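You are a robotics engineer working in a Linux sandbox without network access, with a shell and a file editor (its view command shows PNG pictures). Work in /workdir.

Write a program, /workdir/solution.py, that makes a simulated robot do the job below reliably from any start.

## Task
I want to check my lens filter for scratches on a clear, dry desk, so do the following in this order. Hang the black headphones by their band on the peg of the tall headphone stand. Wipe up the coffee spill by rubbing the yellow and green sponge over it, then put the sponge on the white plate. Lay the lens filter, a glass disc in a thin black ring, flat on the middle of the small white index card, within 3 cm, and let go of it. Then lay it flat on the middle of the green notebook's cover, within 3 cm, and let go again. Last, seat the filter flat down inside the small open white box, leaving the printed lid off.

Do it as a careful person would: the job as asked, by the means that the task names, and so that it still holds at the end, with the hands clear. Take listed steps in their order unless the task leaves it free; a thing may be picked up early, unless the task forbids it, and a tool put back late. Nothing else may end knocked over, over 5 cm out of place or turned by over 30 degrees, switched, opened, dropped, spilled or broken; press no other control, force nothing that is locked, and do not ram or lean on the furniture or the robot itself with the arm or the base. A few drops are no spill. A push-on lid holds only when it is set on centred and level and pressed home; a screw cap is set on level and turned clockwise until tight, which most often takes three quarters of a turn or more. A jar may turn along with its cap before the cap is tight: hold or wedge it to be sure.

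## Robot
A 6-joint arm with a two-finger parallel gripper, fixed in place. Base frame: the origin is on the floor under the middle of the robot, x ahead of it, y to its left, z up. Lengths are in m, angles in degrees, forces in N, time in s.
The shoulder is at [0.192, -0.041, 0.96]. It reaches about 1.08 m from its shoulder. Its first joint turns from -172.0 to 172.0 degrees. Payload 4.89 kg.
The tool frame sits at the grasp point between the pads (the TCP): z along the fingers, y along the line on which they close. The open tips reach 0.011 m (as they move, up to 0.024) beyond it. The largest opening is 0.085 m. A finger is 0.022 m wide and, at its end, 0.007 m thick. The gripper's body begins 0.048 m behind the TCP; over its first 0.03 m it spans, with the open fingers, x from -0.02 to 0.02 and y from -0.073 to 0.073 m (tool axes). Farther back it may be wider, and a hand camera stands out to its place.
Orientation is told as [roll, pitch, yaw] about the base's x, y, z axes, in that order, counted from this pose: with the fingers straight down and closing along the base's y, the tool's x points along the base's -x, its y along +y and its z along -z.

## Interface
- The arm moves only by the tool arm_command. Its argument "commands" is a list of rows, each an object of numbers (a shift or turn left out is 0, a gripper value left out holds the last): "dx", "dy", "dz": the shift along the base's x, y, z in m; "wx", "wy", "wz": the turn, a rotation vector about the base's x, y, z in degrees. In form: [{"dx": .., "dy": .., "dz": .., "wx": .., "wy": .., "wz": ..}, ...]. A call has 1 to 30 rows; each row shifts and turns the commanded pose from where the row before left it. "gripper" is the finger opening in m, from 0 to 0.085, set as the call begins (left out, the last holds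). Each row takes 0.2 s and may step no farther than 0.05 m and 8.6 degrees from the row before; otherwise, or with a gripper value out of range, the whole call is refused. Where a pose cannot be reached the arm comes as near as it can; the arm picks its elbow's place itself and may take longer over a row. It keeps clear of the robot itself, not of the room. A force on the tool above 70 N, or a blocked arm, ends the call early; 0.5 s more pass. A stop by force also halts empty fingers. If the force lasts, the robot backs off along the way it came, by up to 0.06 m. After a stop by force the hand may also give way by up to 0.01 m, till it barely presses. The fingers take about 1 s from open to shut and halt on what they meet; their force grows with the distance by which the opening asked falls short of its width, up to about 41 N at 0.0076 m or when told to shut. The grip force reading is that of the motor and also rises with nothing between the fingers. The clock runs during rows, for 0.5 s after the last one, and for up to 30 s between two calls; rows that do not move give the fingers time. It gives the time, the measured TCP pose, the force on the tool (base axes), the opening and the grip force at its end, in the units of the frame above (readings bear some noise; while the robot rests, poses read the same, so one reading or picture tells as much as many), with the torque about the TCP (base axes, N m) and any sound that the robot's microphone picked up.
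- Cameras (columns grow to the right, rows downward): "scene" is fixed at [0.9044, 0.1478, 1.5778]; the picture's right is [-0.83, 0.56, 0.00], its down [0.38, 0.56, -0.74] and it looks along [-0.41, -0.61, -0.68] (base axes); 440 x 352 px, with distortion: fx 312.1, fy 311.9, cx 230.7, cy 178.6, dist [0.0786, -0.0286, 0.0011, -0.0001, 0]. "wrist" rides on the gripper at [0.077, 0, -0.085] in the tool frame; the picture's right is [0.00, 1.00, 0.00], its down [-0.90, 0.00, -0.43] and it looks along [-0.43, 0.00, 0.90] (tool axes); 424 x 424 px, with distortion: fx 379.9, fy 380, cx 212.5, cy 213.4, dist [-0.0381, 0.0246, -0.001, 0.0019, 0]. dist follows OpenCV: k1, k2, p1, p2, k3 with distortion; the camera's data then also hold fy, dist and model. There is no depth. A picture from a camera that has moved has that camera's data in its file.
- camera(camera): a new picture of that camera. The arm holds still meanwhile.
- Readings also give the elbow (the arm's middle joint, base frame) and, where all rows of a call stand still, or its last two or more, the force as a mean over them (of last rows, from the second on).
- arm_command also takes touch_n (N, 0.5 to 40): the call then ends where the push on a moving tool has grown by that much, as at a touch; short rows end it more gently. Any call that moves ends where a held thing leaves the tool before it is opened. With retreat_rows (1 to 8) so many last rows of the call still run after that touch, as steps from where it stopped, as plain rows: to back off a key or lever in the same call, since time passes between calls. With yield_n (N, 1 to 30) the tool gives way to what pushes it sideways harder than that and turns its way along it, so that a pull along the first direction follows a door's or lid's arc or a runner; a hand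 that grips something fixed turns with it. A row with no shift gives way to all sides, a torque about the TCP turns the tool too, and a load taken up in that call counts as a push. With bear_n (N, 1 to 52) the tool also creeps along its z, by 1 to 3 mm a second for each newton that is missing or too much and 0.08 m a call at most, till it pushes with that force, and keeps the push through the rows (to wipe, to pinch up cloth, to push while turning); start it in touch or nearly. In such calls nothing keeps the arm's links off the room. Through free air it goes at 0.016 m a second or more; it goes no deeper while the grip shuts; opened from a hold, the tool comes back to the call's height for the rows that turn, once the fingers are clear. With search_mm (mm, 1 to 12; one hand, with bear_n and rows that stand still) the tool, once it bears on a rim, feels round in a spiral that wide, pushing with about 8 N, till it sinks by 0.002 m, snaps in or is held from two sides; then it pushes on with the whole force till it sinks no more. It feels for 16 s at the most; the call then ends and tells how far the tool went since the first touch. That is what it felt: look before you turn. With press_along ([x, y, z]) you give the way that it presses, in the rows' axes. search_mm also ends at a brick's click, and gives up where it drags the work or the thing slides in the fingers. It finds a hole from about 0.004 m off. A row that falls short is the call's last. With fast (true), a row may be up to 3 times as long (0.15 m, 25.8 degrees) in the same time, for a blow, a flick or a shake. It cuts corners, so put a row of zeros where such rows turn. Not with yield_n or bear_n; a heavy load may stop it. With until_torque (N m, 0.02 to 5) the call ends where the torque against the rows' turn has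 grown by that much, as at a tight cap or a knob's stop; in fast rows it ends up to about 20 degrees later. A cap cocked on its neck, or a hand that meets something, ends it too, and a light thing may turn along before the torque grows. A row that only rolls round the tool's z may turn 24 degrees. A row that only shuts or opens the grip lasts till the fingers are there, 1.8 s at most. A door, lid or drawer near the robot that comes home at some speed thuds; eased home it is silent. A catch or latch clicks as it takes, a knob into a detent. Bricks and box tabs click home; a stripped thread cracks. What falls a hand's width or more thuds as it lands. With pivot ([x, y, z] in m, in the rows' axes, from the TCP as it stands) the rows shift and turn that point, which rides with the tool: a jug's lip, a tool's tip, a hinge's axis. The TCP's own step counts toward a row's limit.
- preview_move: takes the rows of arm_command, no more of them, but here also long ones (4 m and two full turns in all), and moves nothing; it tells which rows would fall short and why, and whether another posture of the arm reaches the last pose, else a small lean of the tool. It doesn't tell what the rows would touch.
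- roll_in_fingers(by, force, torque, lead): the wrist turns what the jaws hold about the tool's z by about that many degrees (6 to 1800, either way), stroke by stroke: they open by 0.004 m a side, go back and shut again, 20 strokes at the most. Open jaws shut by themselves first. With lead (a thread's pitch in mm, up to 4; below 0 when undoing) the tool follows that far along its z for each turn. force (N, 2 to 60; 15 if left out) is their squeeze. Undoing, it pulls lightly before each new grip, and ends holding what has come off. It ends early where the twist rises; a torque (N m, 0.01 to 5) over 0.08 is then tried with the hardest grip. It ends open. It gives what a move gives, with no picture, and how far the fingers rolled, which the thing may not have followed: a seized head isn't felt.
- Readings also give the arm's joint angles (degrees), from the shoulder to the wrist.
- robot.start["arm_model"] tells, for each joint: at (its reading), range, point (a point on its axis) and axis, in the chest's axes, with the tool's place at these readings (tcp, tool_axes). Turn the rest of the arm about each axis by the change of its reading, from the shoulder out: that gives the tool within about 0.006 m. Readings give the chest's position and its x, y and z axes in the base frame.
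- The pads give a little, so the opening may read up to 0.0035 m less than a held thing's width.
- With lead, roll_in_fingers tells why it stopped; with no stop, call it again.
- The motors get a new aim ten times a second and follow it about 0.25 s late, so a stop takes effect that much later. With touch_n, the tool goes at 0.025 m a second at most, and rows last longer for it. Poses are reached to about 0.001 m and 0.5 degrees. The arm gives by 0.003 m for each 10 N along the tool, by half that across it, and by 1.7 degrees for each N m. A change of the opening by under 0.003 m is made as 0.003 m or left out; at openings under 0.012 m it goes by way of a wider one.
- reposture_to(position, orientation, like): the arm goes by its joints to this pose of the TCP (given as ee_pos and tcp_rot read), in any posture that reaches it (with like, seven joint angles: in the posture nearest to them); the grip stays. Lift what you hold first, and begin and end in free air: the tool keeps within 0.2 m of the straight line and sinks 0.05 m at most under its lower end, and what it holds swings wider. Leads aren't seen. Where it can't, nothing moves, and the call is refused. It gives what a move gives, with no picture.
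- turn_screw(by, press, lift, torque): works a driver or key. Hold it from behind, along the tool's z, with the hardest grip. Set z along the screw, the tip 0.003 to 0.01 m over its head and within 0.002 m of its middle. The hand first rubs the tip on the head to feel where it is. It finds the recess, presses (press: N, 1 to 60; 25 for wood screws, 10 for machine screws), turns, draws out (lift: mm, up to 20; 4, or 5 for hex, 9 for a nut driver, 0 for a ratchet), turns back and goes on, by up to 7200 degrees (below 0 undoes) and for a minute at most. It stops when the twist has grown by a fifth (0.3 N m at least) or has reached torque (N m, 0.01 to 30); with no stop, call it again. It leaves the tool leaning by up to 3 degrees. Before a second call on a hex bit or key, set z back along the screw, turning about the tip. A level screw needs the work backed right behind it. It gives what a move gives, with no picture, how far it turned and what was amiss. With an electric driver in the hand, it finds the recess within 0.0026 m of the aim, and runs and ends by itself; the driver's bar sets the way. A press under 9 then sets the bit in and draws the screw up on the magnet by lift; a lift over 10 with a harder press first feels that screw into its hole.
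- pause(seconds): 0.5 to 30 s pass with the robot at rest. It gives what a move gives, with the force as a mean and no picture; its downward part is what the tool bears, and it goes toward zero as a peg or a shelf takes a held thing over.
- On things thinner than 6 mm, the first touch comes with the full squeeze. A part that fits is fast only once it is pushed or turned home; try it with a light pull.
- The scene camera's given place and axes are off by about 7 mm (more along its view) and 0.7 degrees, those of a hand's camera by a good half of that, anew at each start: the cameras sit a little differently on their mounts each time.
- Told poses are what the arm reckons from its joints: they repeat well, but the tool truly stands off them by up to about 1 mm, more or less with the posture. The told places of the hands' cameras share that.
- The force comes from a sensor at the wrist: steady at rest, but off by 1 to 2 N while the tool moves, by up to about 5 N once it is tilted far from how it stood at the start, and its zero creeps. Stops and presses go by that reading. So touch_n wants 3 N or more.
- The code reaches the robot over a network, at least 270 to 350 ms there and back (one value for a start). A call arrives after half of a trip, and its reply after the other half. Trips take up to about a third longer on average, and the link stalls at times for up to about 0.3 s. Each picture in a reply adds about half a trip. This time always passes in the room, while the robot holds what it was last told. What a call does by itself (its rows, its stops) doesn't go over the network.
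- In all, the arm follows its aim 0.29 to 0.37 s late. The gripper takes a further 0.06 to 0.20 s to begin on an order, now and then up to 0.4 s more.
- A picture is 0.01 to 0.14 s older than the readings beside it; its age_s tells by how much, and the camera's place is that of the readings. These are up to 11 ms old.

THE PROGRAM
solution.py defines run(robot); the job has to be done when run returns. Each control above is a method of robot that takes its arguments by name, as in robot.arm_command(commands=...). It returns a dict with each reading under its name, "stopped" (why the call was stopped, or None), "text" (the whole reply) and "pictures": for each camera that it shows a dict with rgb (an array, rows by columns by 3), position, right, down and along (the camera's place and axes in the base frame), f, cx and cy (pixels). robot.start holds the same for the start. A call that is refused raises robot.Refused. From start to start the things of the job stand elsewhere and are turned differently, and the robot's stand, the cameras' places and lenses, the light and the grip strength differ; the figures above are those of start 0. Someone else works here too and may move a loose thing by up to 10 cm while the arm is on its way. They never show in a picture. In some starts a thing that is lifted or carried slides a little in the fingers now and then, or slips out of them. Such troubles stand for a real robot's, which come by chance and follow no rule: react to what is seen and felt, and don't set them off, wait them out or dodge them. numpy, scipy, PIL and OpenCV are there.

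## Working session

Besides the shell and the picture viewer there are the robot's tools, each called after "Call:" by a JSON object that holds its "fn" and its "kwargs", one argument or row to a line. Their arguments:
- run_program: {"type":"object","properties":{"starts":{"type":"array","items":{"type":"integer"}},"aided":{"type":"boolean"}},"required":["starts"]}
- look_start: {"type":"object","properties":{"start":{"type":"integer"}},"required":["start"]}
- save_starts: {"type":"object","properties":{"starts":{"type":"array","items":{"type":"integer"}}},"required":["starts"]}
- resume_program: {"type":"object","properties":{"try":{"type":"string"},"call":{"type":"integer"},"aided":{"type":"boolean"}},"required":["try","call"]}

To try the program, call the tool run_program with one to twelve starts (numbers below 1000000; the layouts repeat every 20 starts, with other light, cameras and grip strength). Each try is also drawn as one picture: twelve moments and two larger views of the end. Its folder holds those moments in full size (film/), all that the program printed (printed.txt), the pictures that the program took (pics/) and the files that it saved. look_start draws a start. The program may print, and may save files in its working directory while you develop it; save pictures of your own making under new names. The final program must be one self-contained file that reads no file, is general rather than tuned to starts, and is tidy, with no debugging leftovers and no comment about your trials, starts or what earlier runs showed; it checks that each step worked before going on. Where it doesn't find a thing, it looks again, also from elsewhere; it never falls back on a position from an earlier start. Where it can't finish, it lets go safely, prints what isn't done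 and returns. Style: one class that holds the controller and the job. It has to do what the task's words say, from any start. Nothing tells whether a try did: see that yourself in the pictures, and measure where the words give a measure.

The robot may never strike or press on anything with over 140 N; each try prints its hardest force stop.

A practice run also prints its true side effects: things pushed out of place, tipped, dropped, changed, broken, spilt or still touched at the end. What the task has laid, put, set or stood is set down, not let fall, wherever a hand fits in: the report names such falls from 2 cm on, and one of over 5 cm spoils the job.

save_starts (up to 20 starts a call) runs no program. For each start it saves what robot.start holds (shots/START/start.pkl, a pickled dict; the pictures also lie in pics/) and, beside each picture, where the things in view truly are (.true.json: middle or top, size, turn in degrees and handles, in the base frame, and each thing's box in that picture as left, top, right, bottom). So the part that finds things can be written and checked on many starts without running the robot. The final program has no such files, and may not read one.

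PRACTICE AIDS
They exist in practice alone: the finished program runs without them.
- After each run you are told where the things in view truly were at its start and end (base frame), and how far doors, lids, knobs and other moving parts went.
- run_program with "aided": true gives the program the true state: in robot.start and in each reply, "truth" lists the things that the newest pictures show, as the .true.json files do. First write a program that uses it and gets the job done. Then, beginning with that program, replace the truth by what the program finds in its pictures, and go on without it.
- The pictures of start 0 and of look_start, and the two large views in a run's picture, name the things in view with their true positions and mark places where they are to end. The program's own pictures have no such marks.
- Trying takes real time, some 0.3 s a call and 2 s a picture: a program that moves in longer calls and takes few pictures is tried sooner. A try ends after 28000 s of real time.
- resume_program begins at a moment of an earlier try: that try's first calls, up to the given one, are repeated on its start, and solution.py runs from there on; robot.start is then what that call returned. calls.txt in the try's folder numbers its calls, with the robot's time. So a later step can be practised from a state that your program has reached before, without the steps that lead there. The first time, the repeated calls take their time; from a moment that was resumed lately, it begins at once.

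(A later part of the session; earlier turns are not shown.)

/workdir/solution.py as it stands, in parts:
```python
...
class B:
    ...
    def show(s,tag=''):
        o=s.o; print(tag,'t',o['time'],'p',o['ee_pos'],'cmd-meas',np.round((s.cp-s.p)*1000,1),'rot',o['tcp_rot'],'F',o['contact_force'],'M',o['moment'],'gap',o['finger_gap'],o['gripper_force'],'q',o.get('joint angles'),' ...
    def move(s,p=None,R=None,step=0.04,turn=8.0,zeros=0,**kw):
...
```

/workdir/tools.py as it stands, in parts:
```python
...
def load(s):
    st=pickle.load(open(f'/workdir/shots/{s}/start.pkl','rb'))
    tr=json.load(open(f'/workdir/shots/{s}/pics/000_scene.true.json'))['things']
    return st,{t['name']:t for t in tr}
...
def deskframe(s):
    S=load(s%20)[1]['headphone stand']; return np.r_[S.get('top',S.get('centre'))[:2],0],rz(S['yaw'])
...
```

```bash
cd /workdir
mkdir -p src; cat > src/00_head.py <<'E'
"""Hang up the headphones, wipe up the spill, and take the lens filter to card, notebook and box."""
import itertools
from types import SimpleNamespace as Record

import cv2
import numpy as np
from scipy.optimize import least_squares
from scipy.spatial import cKDTree
from scipy.spatial.transform import Rotation

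UP = np.array([0.0, 0.0, 1.0])
FINGERS_DOWN = np.diag([-1.0, 1.0, -1.0])
ROW_KEYS = ("dx", "dy", "dz", "wx", "wy", "wz")

# The arm's links (m) and the joint ranges that the planner allows itself (degrees).
UPPER_ARM, FOREARM, SIDE_OFFSET, WRIST_LINK, TOOL_LENGTH = 0.425, 0.392, 0.134, 0.1, 0.242
JOINT_LOW = np.array([-165.0, -50.0, 12.0, -55.0, 25.0, -170.0])
JOINT_HIGH = np.array([165.0, 100.0, 156.0, 268.0, 155.0, 170.0])
OPEN = 0.085

# The wrist camera in the tool frame: its place and its right, down and viewing axes.
CAMERA_PLACE = np.array([0.077, 0.0, -0.085])
CAMERA_AXES = np.array([[0.0, 1.0, 0.0], [-0.9027, 0.0, -0.4303], [-0.4303, 0.0, 0.9027]])

USUAL_DESK_HEIGHT = 0.75


def unit(v):
    v = np.asarray(v, float)
    return v / np.maximum(np.linalg.norm(v, axis=-1, keepdims=True), 1e-12)


def dot(a, b):
    return np.sum(a * b, axis=-1)


def turn(vector):
    """The rotation matrix of a rotation vector in degrees."""
    return Rotation.from_rotvec(np.asarray(vector, float), degrees=True).as_matrix()


def turn_of(matrix):
    return Rotation.from_matrix(matrix).as_rotvec(degrees=True)


def heading(degrees):
    a = np.radians(degrees)
    return np.stack([np.cos(a), np.sin(a), np.zeros_like(a)], axis=-1)


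def bearing(v):
    return np.degrees(np.arctan2(v[..., 1], v[..., 0]))


def level(v):
    return np.asarray(v, float) * [1.0, 1.0, 0.0]


def axes_from(z, x):
    """Right-handed axes (as columns) with the given z, and x as near as may be to the given x."""
    z, x = np.broadcast_arrays(unit(z), np.asarray(x, float))
    x = unit(x - z * dot(x, z)[..., None])
    return np.stack([x, np.cross(z, x), z], axis=-1)


def placed(pose, points):
    """Points given in a frame (place, axes), told in that frame's parent."""
    return np.asarray(points, float) @ pose[1].T + pose[0]


def within(pose, points):
    return (np.asarray(points, float) - pose[0]) @ pose[1]


def compose(outer, inner):
    return placed(outer, inner[0]), outer[1] @ inner[1]


def inverse(pose):
    return -pose[0] @ pose[1], pose[1].T


def grid(*values):
    """All combinations of the values, one array for each argument."""
    return [g.ravel() for g in np.meshgrid(*[np.asarray(v, float) for v in values], indexing="ij")]

E
cat > src/20_arm.py <<'E'

class DeskJob:
    """The controller and the job. A pose is a pair: a place and a matrix whose columns are axes."""

    def __init__(self, robot):
        self.robot = robot
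        self.read(robot.start)
        self.shoulder = np.array(robot.start["chest position"]) + robot.start["arm_model"]["point"][0]
        self.desk = USUAL_DESK_HEIGHT
        self.mount_error = np.zeros(6)
        self.clutter = np.zeros((0, 3))
        self.desk_outline = None
        self.things = {}
        self.held = None
        self.hung = False

    # ------------------------------------------------------------------ arm model

    def read(self, reply):
        self.reply = reply
        self.place = np.array(reply["ee_pos"], float)
        self.axes = Rotation.from_euler("xyz", reply["tcp_rot"], degrees=True).as_matrix() @ FINGERS_DOWN
        self.gap = float(reply["finger_gap"])
        self.force = np.array(reply["contact_force"], float)
        return reply

    @property
    def pose(self):
        return self.place, self.axes

    def arm_plane(self, place, along):
        """The arm's forward and left directions, and the wrist link's, for tools pointing along."""
        wrist = place - TOOL_LENGTH * along - self.shoulder
        radius = np.maximum(np.hypot(wrist[..., 0], wrist[..., 1]), SIDE_OFFSET + 1e-3)
        forward = heading(bearing(wrist) - np.degrees(np.arcsin(SIDE_OFFSET / radius)))
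        left = np.cross(UP, forward)
        return forward, left, unit(np.cross(along, left))

    def posture(self, place, axes):
        """Inverse kinematics, elbow up, for any number of tool poses."""
        along, tool_x = axes[..., 2], axes[..., 0]
        forward, left, link = self.arm_plane(place, along)
        wrist = place - TOOL_LENGTH * along
        arm = wrist - WRIST_LINK * link - self.shoulder
        out, high = dot(arm, forward), arm[..., 2]
        bend = np.arccos(np.clip((out ** 2 + high ** 2 - UPPER_ARM ** 2 - FOREARM ** 2)
                                 / (2 * UPPER_ARM * FOREARM), -1, 1))
        lean = np.arctan2(out, high) - np.arctan2(FOREARM * np.sin(bend), UPPER_ARM + FOREARM * np.cos(bend))
        link_lean = (np.arctan2(dot(link, forward), link[..., 2]) + np.pi / 2) % (2 * np.pi) - np.pi / 2
        joints = np.degrees(np.stack([
            np.arctan2(forward[..., 1], forward[..., 0]), lean, bend, lean + bend + np.pi / 2 - link_lean,
            np.arccos(np.clip(dot(along, left), -1, 1)),
            np.arctan2(dot(np.cross(tool_x, link), along), -dot(tool_x, link))], axis=-1))
        return Record(
            joints=joints, left=left, link=link, wrist=wrist,
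            elbow=self.shoulder + UPPER_ARM * (np.sin(lean)[..., None] * forward + np.cos(lean)[..., None] * UP),
            forearm_end=self.shoulder + out[..., None] * forward + high[..., None] * UP,
            reached=np.all((joints >= JOINT_LOW) & (joints <= JOINT_HIGH), axis=-1) & (out > 0.12))

    def axes_with_roll(self, place, along, roll):
        """The tool's axes when it points along and the last joint stands at roll."""
        link = self.arm_plane(place, along)[2]
        a = np.radians(roll)[..., None]
        return axes_from(along, -(link * np.cos(a) + np.cross(along, link) * np.sin(a)))

    @staticmethod
    def tip_length(gap):
        """How far the finger tips reach beyond the TCP at this opening."""
        return float(np.interp(gap, [0.0, 0.015, 0.04, 0.058, 0.067, 0.075, 0.085],
                               [0.0245, 0.0245, 0.0225, 0.0188, 0.0166, 0.0144, 0.011]))

    def hand_balls(self, gap):
        """Balls (x, y, z, radius) in the tool frame that cover the hand and its camera."""
        balls = [(0, 0, -0.085, 0.04), (0.05, 0, -0.11, 0.025), (0.08, 0, -0.097, 0.032)]
        for side in (-1, 1):
            balls += [(0, side * (gap / 2 + 0.004), self.tip_length(gap) - 0.011, 0.011),
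                      (0, side * (gap / 2 + 0.008), -0.012, 0.013),
                      (0, side * (gap / 2 + 0.016), -0.036, 0.017),
                      (0, side * (0.032 + gap / 4), -0.066, 0.022)]
        return np.array(balls, float)

    def arm_balls(self, arm, along):
        """Centres and radii of balls that cover the links from the elbow to the flange."""
        centres = [arm.elbow + f * (arm.forearm_end - arm.elbow) for f in (0, 0.25, 0.5, 0.7, 0.85)]
        centres += [arm.forearm_end + d * arm.left for d in (-0.015, 0.06)]
        centres += [arm.wrist - d * arm.link for d in (0.11, 0.055)]
        centres += [arm.wrist + d * along for d in (-0.02, 0.04, 0.1)]
        return np.stack(centres, axis=-2), np.array([0.06] + [0.043] * 4 + [0.049] * 5 + [0.043] * 2)

    def clearance(self, place, axes, gap=None, load=None, skip=()):
        """The least distance of arm, hand and load (balls in the tool frame) from what stands about.

        It is negative for poses out of reach. Nearness to the desk counts for the arm's links alone.
        """
        place, axes = np.reshape(place, (-1, 3)), np.reshape(axes, (-1, 3, 3))
        arm = self.posture(place, axes)
        centres, radii = self.arm_balls(arm, axes[..., 2])
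        least = np.min(centres[..., 2] - radii, axis=-1) - (self.desk + 0.02)
        balls = self.hand_balls(self.gap if gap is None else gap)
        if load is not None:
            balls = np.vstack([balls, load])
        centres = np.concatenate([centres, place[:, None] + balls[:, :3] @ axes.transpose(0, 2, 1)], axis=1)
        radii = np.r_[radii, balls[:, 3]]
        points = self.obstacle_points(skip)
        if len(points):
            distance = cKDTree(points).query(centres, distance_upper_bound=0.2)[0]
            least = np.minimum(least, np.min(distance - radii, axis=-1))
        return np.where(arm.reached, np.minimum(least, 0.1), -1.0)

    # ------------------------------------------------------------------ motion

    def between(self, start, end, step, swing):
        """Poses on a straight line, the tool turning the way that its last joint allows."""
        ends = self.posture(np.array([start[0], end[0]]), np.array([start[1], end[1]])).joints
        angle = np.degrees(np.arccos(np.clip(start[1][:, 2] @ end[1][:, 2], -1, 1)))
        count = max(np.linalg.norm(end[0] - start[0]) / step, angle / swing, 1)
        while True:
            f = np.linspace(0, 1, int(np.ceil(count)) + 1)
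            places = start[0] + f[:, None] * (end[0] - start[0])
            along = unit(start[1][:, 2] + f[:, None] * (end[1][:, 2] - start[1][:, 2]))
            axes = self.axes_with_roll(places, along, ends[0, 5] + f * (ends[1, 5] - ends[0, 5]))
            largest = np.linalg.norm(turn_of(axes[1:] @ axes[:-1].transpose(0, 2, 1)), axis=-1).max()
            if largest <= swing or count > 200:
                return places[1:], axes[1:]
            count = np.ceil(count) * min(largest / swing, 2.0) + 0.5

    def through(self, poses, step=0.04, swing=7.5):
        legs = [self.between(a, b, step, swing) for a, b in zip(poses, poses[1:])]
        return np.vstack([leg[0] for leg in legs]), np.vstack([leg[1] for leg in legs])

    def command(self, rows, **options):
        """Sends rows of six numbers; tells whether they all ran."""
        for first in range(0, len(rows), 30):
            commands = [dict(zip(ROW_KEYS, map(float, row))) for row in rows[first:first + 30]]
            if self.read(self.robot.arm_command(commands=commands, **options))["stopped"]:
                return False
        return True

    def follow(self, poses, step=0.04, swing=7.5, **options):
        """Moves through the poses on straight lines; tells whether nothing stopped the arm."""
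        places, axes = self.through([self.pose, *poses], step, swing)
        places, axes = np.vstack([self.place, places]), np.vstack([self.axes[None], axes])
        rows = np.hstack([np.diff(places, axis=0), turn_of(axes[1:] @ axes[:-1].transpose(0, 2, 1))])
        return self.command(rows, **options)

    def shift(self, by, step=0.02, **options):
        return self.follow([(self.place + by, self.axes)], step, **options)

    def grip(self, gap):
        self.command(np.zeros((4, 6)), gripper=float(np.clip(gap, 0.0, OPEN)))

    def route(self, goal, load=None, skip=(), floor=0.06):
        """Waypoints to the goal: straight if there is room, else raised or drawn in toward the robot."""
        wanted = min(0.03, *(self.clearance(*pose, load=load, skip=skip)[0] - 0.004 for pose in (self.pose, goal)))
        lowest = min(self.desk + floor, self.place[2], goal[0][2]) - 0.002
        best = None
        for rise, draw_in in [(0, 0), (0, 0.08), (0.08, 0), (0.08, 0.08), (0, 0.16), (0.16, 0.08),
                              (0.08, 0.16), (0.2, 0.2), (0.3, 0.12), (0.1, 0.28), (0.3, 0.28)]:
            poses = []
            for place, axes in (self.pose, goal) if rise or draw_in else ():
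                out = level(place - self.shoulder)
                via = place - unit(out) * np.clip(np.linalg.norm(out) - 0.4, 0, draw_in)
                via[2] = max(place[2], min(place[2] + rise, self.desk + 0.45))
                poses.append((via, axes))
            poses.append(goal)
            places, axes = self.through([self.pose, *poses], 0.02, 6.0)
            room = self.clearance(places, axes, load=load, skip=skip).min()
            if places[:, 2].min() < lowest:
                continue
            if best is None or room > best[0]:
                best = room, poses
            if room >= max(wanted, 0.0):
                break
        return best[1] if best[0] > min(wanted, 0.0) - 0.002 and best[0] > -0.5 else None

E
cat > src/30_cam.py <<'E'
    # ------------------------------------------------------------------ pictures

    def view_of(self, picture):
        """A picture with its camera's geometry; a wrist picture also knows where the hand hides it."""
        view = Record(
            rgb=np.asarray(picture["rgb"]), told_place=np.array(picture["position"], float),
            told_axes=Rotation.from_matrix([picture[k] for k in ("right", "down", "along")]).as_matrix(),
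            matrix=np.array([[picture["f"], 0, picture["cx"]],
                             [0, picture.get("fy", picture["f"]), picture["cy"]], [0, 0, 1.0]]),
            dist=np.array(picture.get("dist", np.zeros(5)), float), tool=self.pose, gap=self.gap, maps={})
        view.place, view.axes = view.told_place, view.told_axes
        return view

    def correct(self, view, error):
        """Sets a wrist view's camera pose, given the error of the camera's mount."""
        view.place = view.told_place + error[:3] @ view.told_axes
        view.axes = Rotation.from_rotvec(error[3:]).as_matrix() @ view.told_axes
        return view

    def photograph(self):
        picture = self.robot.camera(camera="wrist")["pictures"]["wrist"]
        return self.correct(self.view_of(picture), self.mount_error)

    @staticmethod
    def project(view, points):
        c = (np.asarray(points, float) - view.place) @ view.axes.T
        depth = np.maximum(c[..., 2], 1e-3)
        x, y = c[..., 0] / depth, c[..., 1] / depth
        k1, k2, p1, p2, k3 = view.dist
        r2 = np.minimum(x * x + y * y, 1.0)
        gain = 1 + r2 * (k1 + r2 * (k2 + r2 * k3))
        near = r2 < 1.0
        u = x * gain + near * (2 * p1 * x * y + p2 * (r2 + 2 * x * x))
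        v = y * gain + near * (p1 * (r2 + 2 * y * y) + 2 * p2 * x * y)
        m = view.matrix
        return np.clip(np.stack([m[0, 0] * u + m[0, 2], m[1, 1] * v + m[1, 2]], axis=-1), -5e3, 5e3)

    @staticmethod
    def rays(view, pixels):
        flat = cv2.undistortPoints(np.asarray(pixels, float).reshape(-1, 1, 2), view.matrix, view.dist)[:, 0]
        return unit(np.c_[flat, np.ones(len(flat))] @ view.axes)

    def on_plane(self, view, pixels, height):
        rays = self.rays(view, pixels)
        return view.place + rays * ((height - view.place[2]) / np.minimum(rays[:, 2], -1e-3))[:, None]

    def camera_poses(self, places, target, roll, above_centre=0.0):
        """Tool poses that put the wrist camera at the places, with the target so far above its centre."""
        sight = unit(target - places)
        outward = unit(level(target - self.shoulder))
        down = axes_from(sight, outward + 0.7 * UP)
        a = np.radians(roll)[..., None]
        down = axes_from(sight, down[..., 0] * np.cos(a) + down[..., 1] * np.sin(a))[..., 0]
        b = np.radians(above_centre)
        along, down = sight * np.cos(b) + down * np.sin(b), down * np.cos(b) - sight * np.sin(b)
        axes = np.stack([np.cross(down, along), down, along], axis=-1) @ CAMERA_AXES
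        axes = axes_from(axes[..., 2], axes[..., 0])
        return places - axes @ CAMERA_PLACE, axes

    def survey_views(self):
        """Pictures of the work area that the scene camera watches, taken from close to the robot."""
        scene = self.view_of(self.robot.start["pictures"]["scene"])
        centre = self.on_plane(scene, [scene.matrix[:2, 2]], self.desk)[0]
        ahead = bearing(centre - self.shoulder)
        stations = [(30, 50, 0.62, 0, 0), (30, 22, 0.66, 0, 0), (30, 5, 1.0, 0.17, -130),
                    (0, 15, 1.0, 0.17, -140), (0, -25, 1.0, 0.17, -140), (0, 2, 0.62, 0, -60), (0, -24, 0.7, 0, 0),
                    (-28, -50, 0.62, 0, 0), (-28, -25, 0.75, 0, 50), (-28, -35, 1.0, 0.17, 140),
                    (-28, -8, 1.0, 0.17, 130)]
        if bearing(turn(-ahead * UP) @ (self.place - self.shoulder)) < 0:
            stations.reverse()
        views = []
        for station, aim, distance, height, roll in stations:
            target = level(self.shoulder) + heading(ahead + aim) * distance + UP * (self.desk + height)
            places = (level(self.shoulder) + UP * (self.desk + 0.5)
                      + heading(ahead + station) * np.arange(0.38, 0.52, 0.02)[:, None])
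            places, axes = self.camera_poses(places, target, np.full(len(places), float(roll)), 3.0)
            usable = self.posture(places, axes).reached & (np.linalg.norm(level(places - self.shoulder), axis=1) > 0.42)
            if usable.any() and self.travel((places[usable][0], axes[usable][0])):
                views.append(self.photograph())
        return views

E
cat > /tmp/stub.py <<'E'
    def obstacle_points(self, skip=()): return self.clutter
    def travel(self, goal):
        r=self.route(goal)
        return r is not None and self.follow(r)
def run(robot):
    import pickle
    j=DeskJob(robot); v=j.survey_views(); print(len(v), j.reply['time'])
    pickle.dump(v,open('survey.pkl','wb'))
E
cat src/00_head.py src/20_arm.py src/30_cam.py /tmp/stub.py > solution.py
cat > fake.py <<'E'
import numpy as np
from tools import *
R0=np.diag([-1.,1,-1])
class Fake:
    """kinematic stand-in for the robot, for checking paths offline"""
    class Refused(Exception): pass
    def __init__(s,n):
        s.start=load(n%20)[0]; s.p=np.array(s.start['ee_pos']); s.R=Rot.from_euler('xyz',s.start['tcp_rot'],degrees=True).as_matrix()@R0; s.gap=0.085; s.t=0; s.trace=[]
    def reply(s): return dict(stopped=None,time=s.t,ee_pos=list(s.p),tcp_rot=list(Rot.from_matrix(s.R@R0.T).as_euler('xyz',degrees=True)),finger_gap=s.gap,contact_force=[0,0,0],gripper_force=0,pictures=s.start['pictures'],text='')
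    def arm_command(s,commands,gripper=None,**k):
        assert len(commands)<=30
        if gripper is not None: s.gap=gripper
        for c in commands:
            d=np.array([c.get(k,0) for k in('dx','dy','dz')]);w=np.array([c.get(k,0) for k in('wx','wy','wz')])
            assert np.linalg.norm(d)<=0.05 and np.linalg.norm(w)<=8.6,(d,w)
            s.p=s.p+d; s.R=Rot.from_rotvec(w,degrees=True).as_matrix()@s.R; s.t+=0.2; s.trace.append((s.p,s.R))
        s.t+=1; return s.reply()
    def camera(s,camera): return s.reply()
def room():
    x=np.linspace(0.217,1.03,60); y=np.polyval(np.polyfit([0.217,0.606,1.03],[-0.044,0.068,0.06],2),x)
    mon=np.array([[a,b,z] for a,b in zip(x,y) for z in np.linspace(0.9,1.265,25)])
    mic=np.array([0.717,-0.54,1.157])+np.linspace(0,1,10)[:,None]*[0.15,0.1,0.03]
    stand=np.vstack([np.c_[np.zeros(20),np.full(20,0.044),np.linspace(0.76,1.03,20)],np.c_[np.zeros(10),np.linspace(-0.04,0.05,10),np.full(10,1.025)]])
    return dict(mon=(mon,0.0),mic=(mic,0.035),stand=(stand,0.015))
def margins(j,trace,n):
    o,D=deskframe(n); P=np.array([t[0] for t in trace]);R=np.array([t[1] for t in trace]); out={}; keep=j.clutter
    for k,(pts,r) in room().items():
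        j.obstacle_points=lambda skip=(),pts=pts:pts@D.T+o; d=j.desk; j.desk=0; out[k]=round(float(j.clearance(P,R).min()-r),3); j.desk=d
    del j.obstacle_points
    return out
E
python3 - <<'E'
from fake import *
import solution as S
for n in range(20):
    f=Fake(n); j=S.DeskJob(f); v=j.survey_views(); P=np.array([t[0] for t in f.trace]);R=np.array([t[1] for t in f.trace]); q=j.posture(P,R).joints
    print(n,len(v),round(f.t),margins(j,f.trace,n),q.min(0).round(),q.max(0).round())
E
```

```text
0 10 38 {'mon': 0.1, 'mic': 0.065, 'stand': 0.085} [-140.  -32.   92.   81.   35. -149.] [-26.   3. 149. 218. 145. 126.]
1 10 31 {'mon': 0.1, 'mic': 0.065, 'stand': 0.085} [-126.  -32.   86.   81.   35. -149.] [-13.   3. 149. 218. 145. 126.]
2 10 38 {'mon': 0.1, 'mic': 0.065, 'stand': 0.085} [-148.  -32.   91.   81.   35. -149.] [-34.   3. 149. 218. 145. 126.]
3 10 38 {'mon': 0.1, 'mic': 0.065, 'stand': 0.085} [-131.  -34.   91.   81.   35. -149.] [-18.   3. 149. 218. 145. 126.]
4 10 31 {'mon': 0.1, 'mic': 0.065, 'stand': 0.085} [-126.  -32.   88.   81.   35. -149.] [-12.   3. 149. 218. 145. 126.]
5 10 31 {'mon': 0.1, 'mic': 0.065, 'stand': 0.085} [-121.  -32.   87.   81.   35. -149.] [ -8.   3. 149. 218. 145. 126.]
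6 10 38 {'mon': 0.1, 'mic': 0.065, 'stand': 0.085} [-138.  -34.   87.   81.   35. -149.] [-24.   3. 149. 218. 145. 126.]
7 10 37 {'mon': 0.1, 'mic': 0.065, 'stand': 0.085} [-117.  -32.   84.   81.   35. -149.] [ -4.   7. 149. 218. 145. 126.]
8 9 29 {'mon': 0.1, 'mic': 0.065, 'stand': 0.085} [-102.  -26.   93.   81.   53. -149.] [ -5.   3. 149. 218. 145.  13.]
9 10 31 {'mon': 0.1, 'mic': 0.065, 'stand': 0.085} [-135.  -32.   85.   81.   35. -149.] [-22.   3. 149. 218. 145. 126.]
10 10 31 {'mon': 0.1, 'mic': 0.065, 'stand': 0.085} [-138.  -32.   85.   79.   35. -149.] [-24.   3. 149. 218. 145. 126.]
11 10 38 {'mon': 0.1, 'mic': 0.065, 'stand': 0.085} [-135.  -34.   93.   81.   35. -149.] [-21.   3. 149. 218. 145. 126.]
12 10 30 {'mon': 0.1, 'mic': 0.065, 'stand': 0.085} [-131.  -32.   91.   81.   35. -149.] [-18.   3. 149. 218. 145. 126.]
13 10 38 {'mon': 0.1, 'mic': 0.065, 'stand': 0.085} [-125.  -33.   77.   79.   35. -149.] [-11.   3. 149. 218. 145. 126.]
14 10 31 {'mon': 0.1, 'mic': 0.065, 'stand': 0.085} [-131.  -32.   83.   80.   35. -149.] [-18.   3. 149. 218. 145. 126.]
15 10 36 {'mon': 0.1, 'mic': 0.065, 'stand': 0.085} [ -94.  -32.   88.   81.   35. -149.] [ 20.   4. 149. 218. 145. 126.]
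16 10 38 {'mon': 0.1, 'mic': 0.065, 'stand': 0.085} [-131.  -38.   87.   78.   35. -149.] [-17.   3. 149. 218. 145. 126.]
17 10 38 {'mon': 0.1, 'mic': 0.065, 'stand': 0.085} [-147.  -32.   83.   81.   35. -149.] [-34.   9. 149. 218. 145. 126.]
18 10 30 {'mon': 0.1, 'mic': 0.065, 'stand': 0.085} [-143.  -32.   90.   80.   35. -149.] [-29.   3. 149. 218. 145. 126.]
19 10 38 {'mon': 0.1, 'mic': 0.065, 'stand': 0.085} [-144.  -33.   83.   79.   35. -149.] [-30.   3. 149. 218. 145. 126.]
```

```bash
cd /workdir; sed -i 's/(30, 5, 1.0, 0.17, -130)/(30, 8, 1.0, 0.17, -150)/; s/(-28, -8, 1.0, 0.17, 130)/(-28, -10, 1.0, 0.17, 150)/; s/(-28, -35, 1.0, 0.17, 140)/(-28, -35, 1.0, 0.17, 150)/;s/(0, 15, 1.0, 0.17, -140), (0, -25, 1.0, 0.17, -140)/(0, 15, 1.0, 0.17, -150), (0, -25, 1.0, 0.17, -150)/' src/30_cam.py; cat src/00_head.py src/20_arm.py src/30_cam.py /tmp/stub.py > solution.py; python3 - <<'E'
from fake import *
import solution as S
for n in (2,8,17):
    f=Fake(n); j=S.DeskJob(f); t=j.travel
    def tr(g):
        r=t(g); print('   ',r,j.posture(*g).joints.round()); return r
    if n==8: j.travel=tr
    v=j.survey_views(); P=np.array([t[0] for t in f.trace]);R=np.array([t[1] for t in f.trace]); q=j.posture(P,R).joints
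    print(n,len(v),round(f.t),margins(j,f.trace,n),q.min(0).round(),q.max(0).round())
E
```

```text
2 10 40 {'mon': 0.1, 'mic': 0.065, 'stand': 0.085} [-145.  -32.   91.   81.   40. -160.] [-40.   1. 151. 223. 135. 140.]
    False [-116.  -21.  150.  205.   41.  140.]
    True [-102.  -16.  104.   93.   62.    7.]
    True [-84.  -9.  95.  91. 103.  12.]
    True [-56. -11.  98.  97. 104.  13.]
    True [-42. -15. 107. 108. 107. -64.]
    True [ -40.    1.  138.  223.  134. -160.]
    True [ -75.  -24.  151.  204.   45. -155.]
    True [ -11.   -0.  139.  222.  129. -159.]
    True [-27. -10.  97.  94.  93.  -7.]
    True [-26.  -9.  93.  81.  78. -45.]
8 9 29 {'mon': 0.1, 'mic': 0.065, 'stand': 0.085} [-102.  -24.   93.   81.   45. -160.] [-11.   1. 151. 223. 135.  13.]
17 10 39 {'mon': 0.1, 'mic': 0.065, 'stand': 0.085} [-144.  -32.   83.   81.   40. -160.] [-40.   9. 151. 223. 135. 140.]
```

```bash
cd /workdir; ls -la . src tmp runs | head -120
```

```text
.:
total 104
drwxr-xr-x  8 agent agent  4096 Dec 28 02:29 .
drwxr-xr-x 22 root  root   4096 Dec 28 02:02 ..
-rw-r--r--  1 agent agent  4495 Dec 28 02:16 base.py
-rw-r--r--  1 agent agent  1104 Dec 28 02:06 e1.py
-rw-r--r--  1 agent agent  1250 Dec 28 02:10 e2.py
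-rw-r--r--  1 agent agent  1934 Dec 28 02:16 e3.py
-rw-r--r--  1 agent agent  2801 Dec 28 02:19 e4.py
-rw-r--r--  1 agent agent  1988 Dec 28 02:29 fake.py
-rw-r--r--  1 agent agent  4252 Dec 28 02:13 fit1.py
-rw-r--r--  1 agent agent  3859 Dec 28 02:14 fit2.py
-rw-r--r--  1 agent agent  1283 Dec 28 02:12 hull.py
drwxr-xr-x  2 agent agent  4096 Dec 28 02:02 pics
drwxr-xr-x  6 agent agent  4096 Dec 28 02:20 runs
drwxr-xr-x 22 agent agent  4096 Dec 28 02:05 shots
-rw-r--r--  1 agent agent 17043 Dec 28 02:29 solution.py
drwxr-xr-x  2 agent agent  4096 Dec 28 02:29 src
drwxr-xr-x  3 agent agent  4096 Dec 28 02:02 start0
drwxr-xr-x  2 agent agent  4096 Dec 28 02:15 tmp
-rw-r--r--  1 agent agent  2491 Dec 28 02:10 tools.py

runs:
total 24
drwxr-xr-x 6 agent agent 4096 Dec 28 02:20 .
drwxr-xr-x 8 agent agent 4096 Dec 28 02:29 ..
drwxr-xr-x 4 agent agent 4096 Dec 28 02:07 002_start0
drwxr-xr-x 4 agent agent 4096 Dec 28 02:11 003_start10
drwxr-xr-x 4 agent agent 4096 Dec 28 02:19 004_start10
drwxr-xr-x 4 agent agent 4096 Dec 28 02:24 005_start10

src:
total 32
drwxr-xr-x 2 agent agent 4096 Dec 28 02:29 .
drwxr-xr-x 8 agent agent 4096 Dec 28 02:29 ..
-rw-r--r-- 1 agent agent 2567 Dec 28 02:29 00_head.py
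-rw-r--r-- 1 agent agent 9593 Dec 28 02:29 20_arm.py
-rw-r--r-- 1 agent agent 4570 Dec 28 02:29 30_cam.py

tmp:
total 15568
drwxr-xr-x 2 agent agent    4096 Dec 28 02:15 .
drwxr-xr-x 8 agent agent    4096 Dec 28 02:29 ..
-rw-r--r-- 1 agent agent 2027915 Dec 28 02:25 a.png
-rw-r--r-- 1 agent agent     388 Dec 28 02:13 fit1.pkl
-rw-r--r-- 1 agent agent     639 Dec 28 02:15 fit2.pkl
-rw-r--r-- 1 agent agent 2883460 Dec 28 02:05 sc0.png
-rw-r--r-- 1 agent agent 2995891 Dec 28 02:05 sc1.png
-rw-r--r-- 1 agent agent 2999696 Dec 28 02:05 sc2.png
-rw-r--r-- 1 agent agent 1040464 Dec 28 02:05 sc3.png
-rw-r--r-- 1 agent agent 3963455 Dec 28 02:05 wr.png
```

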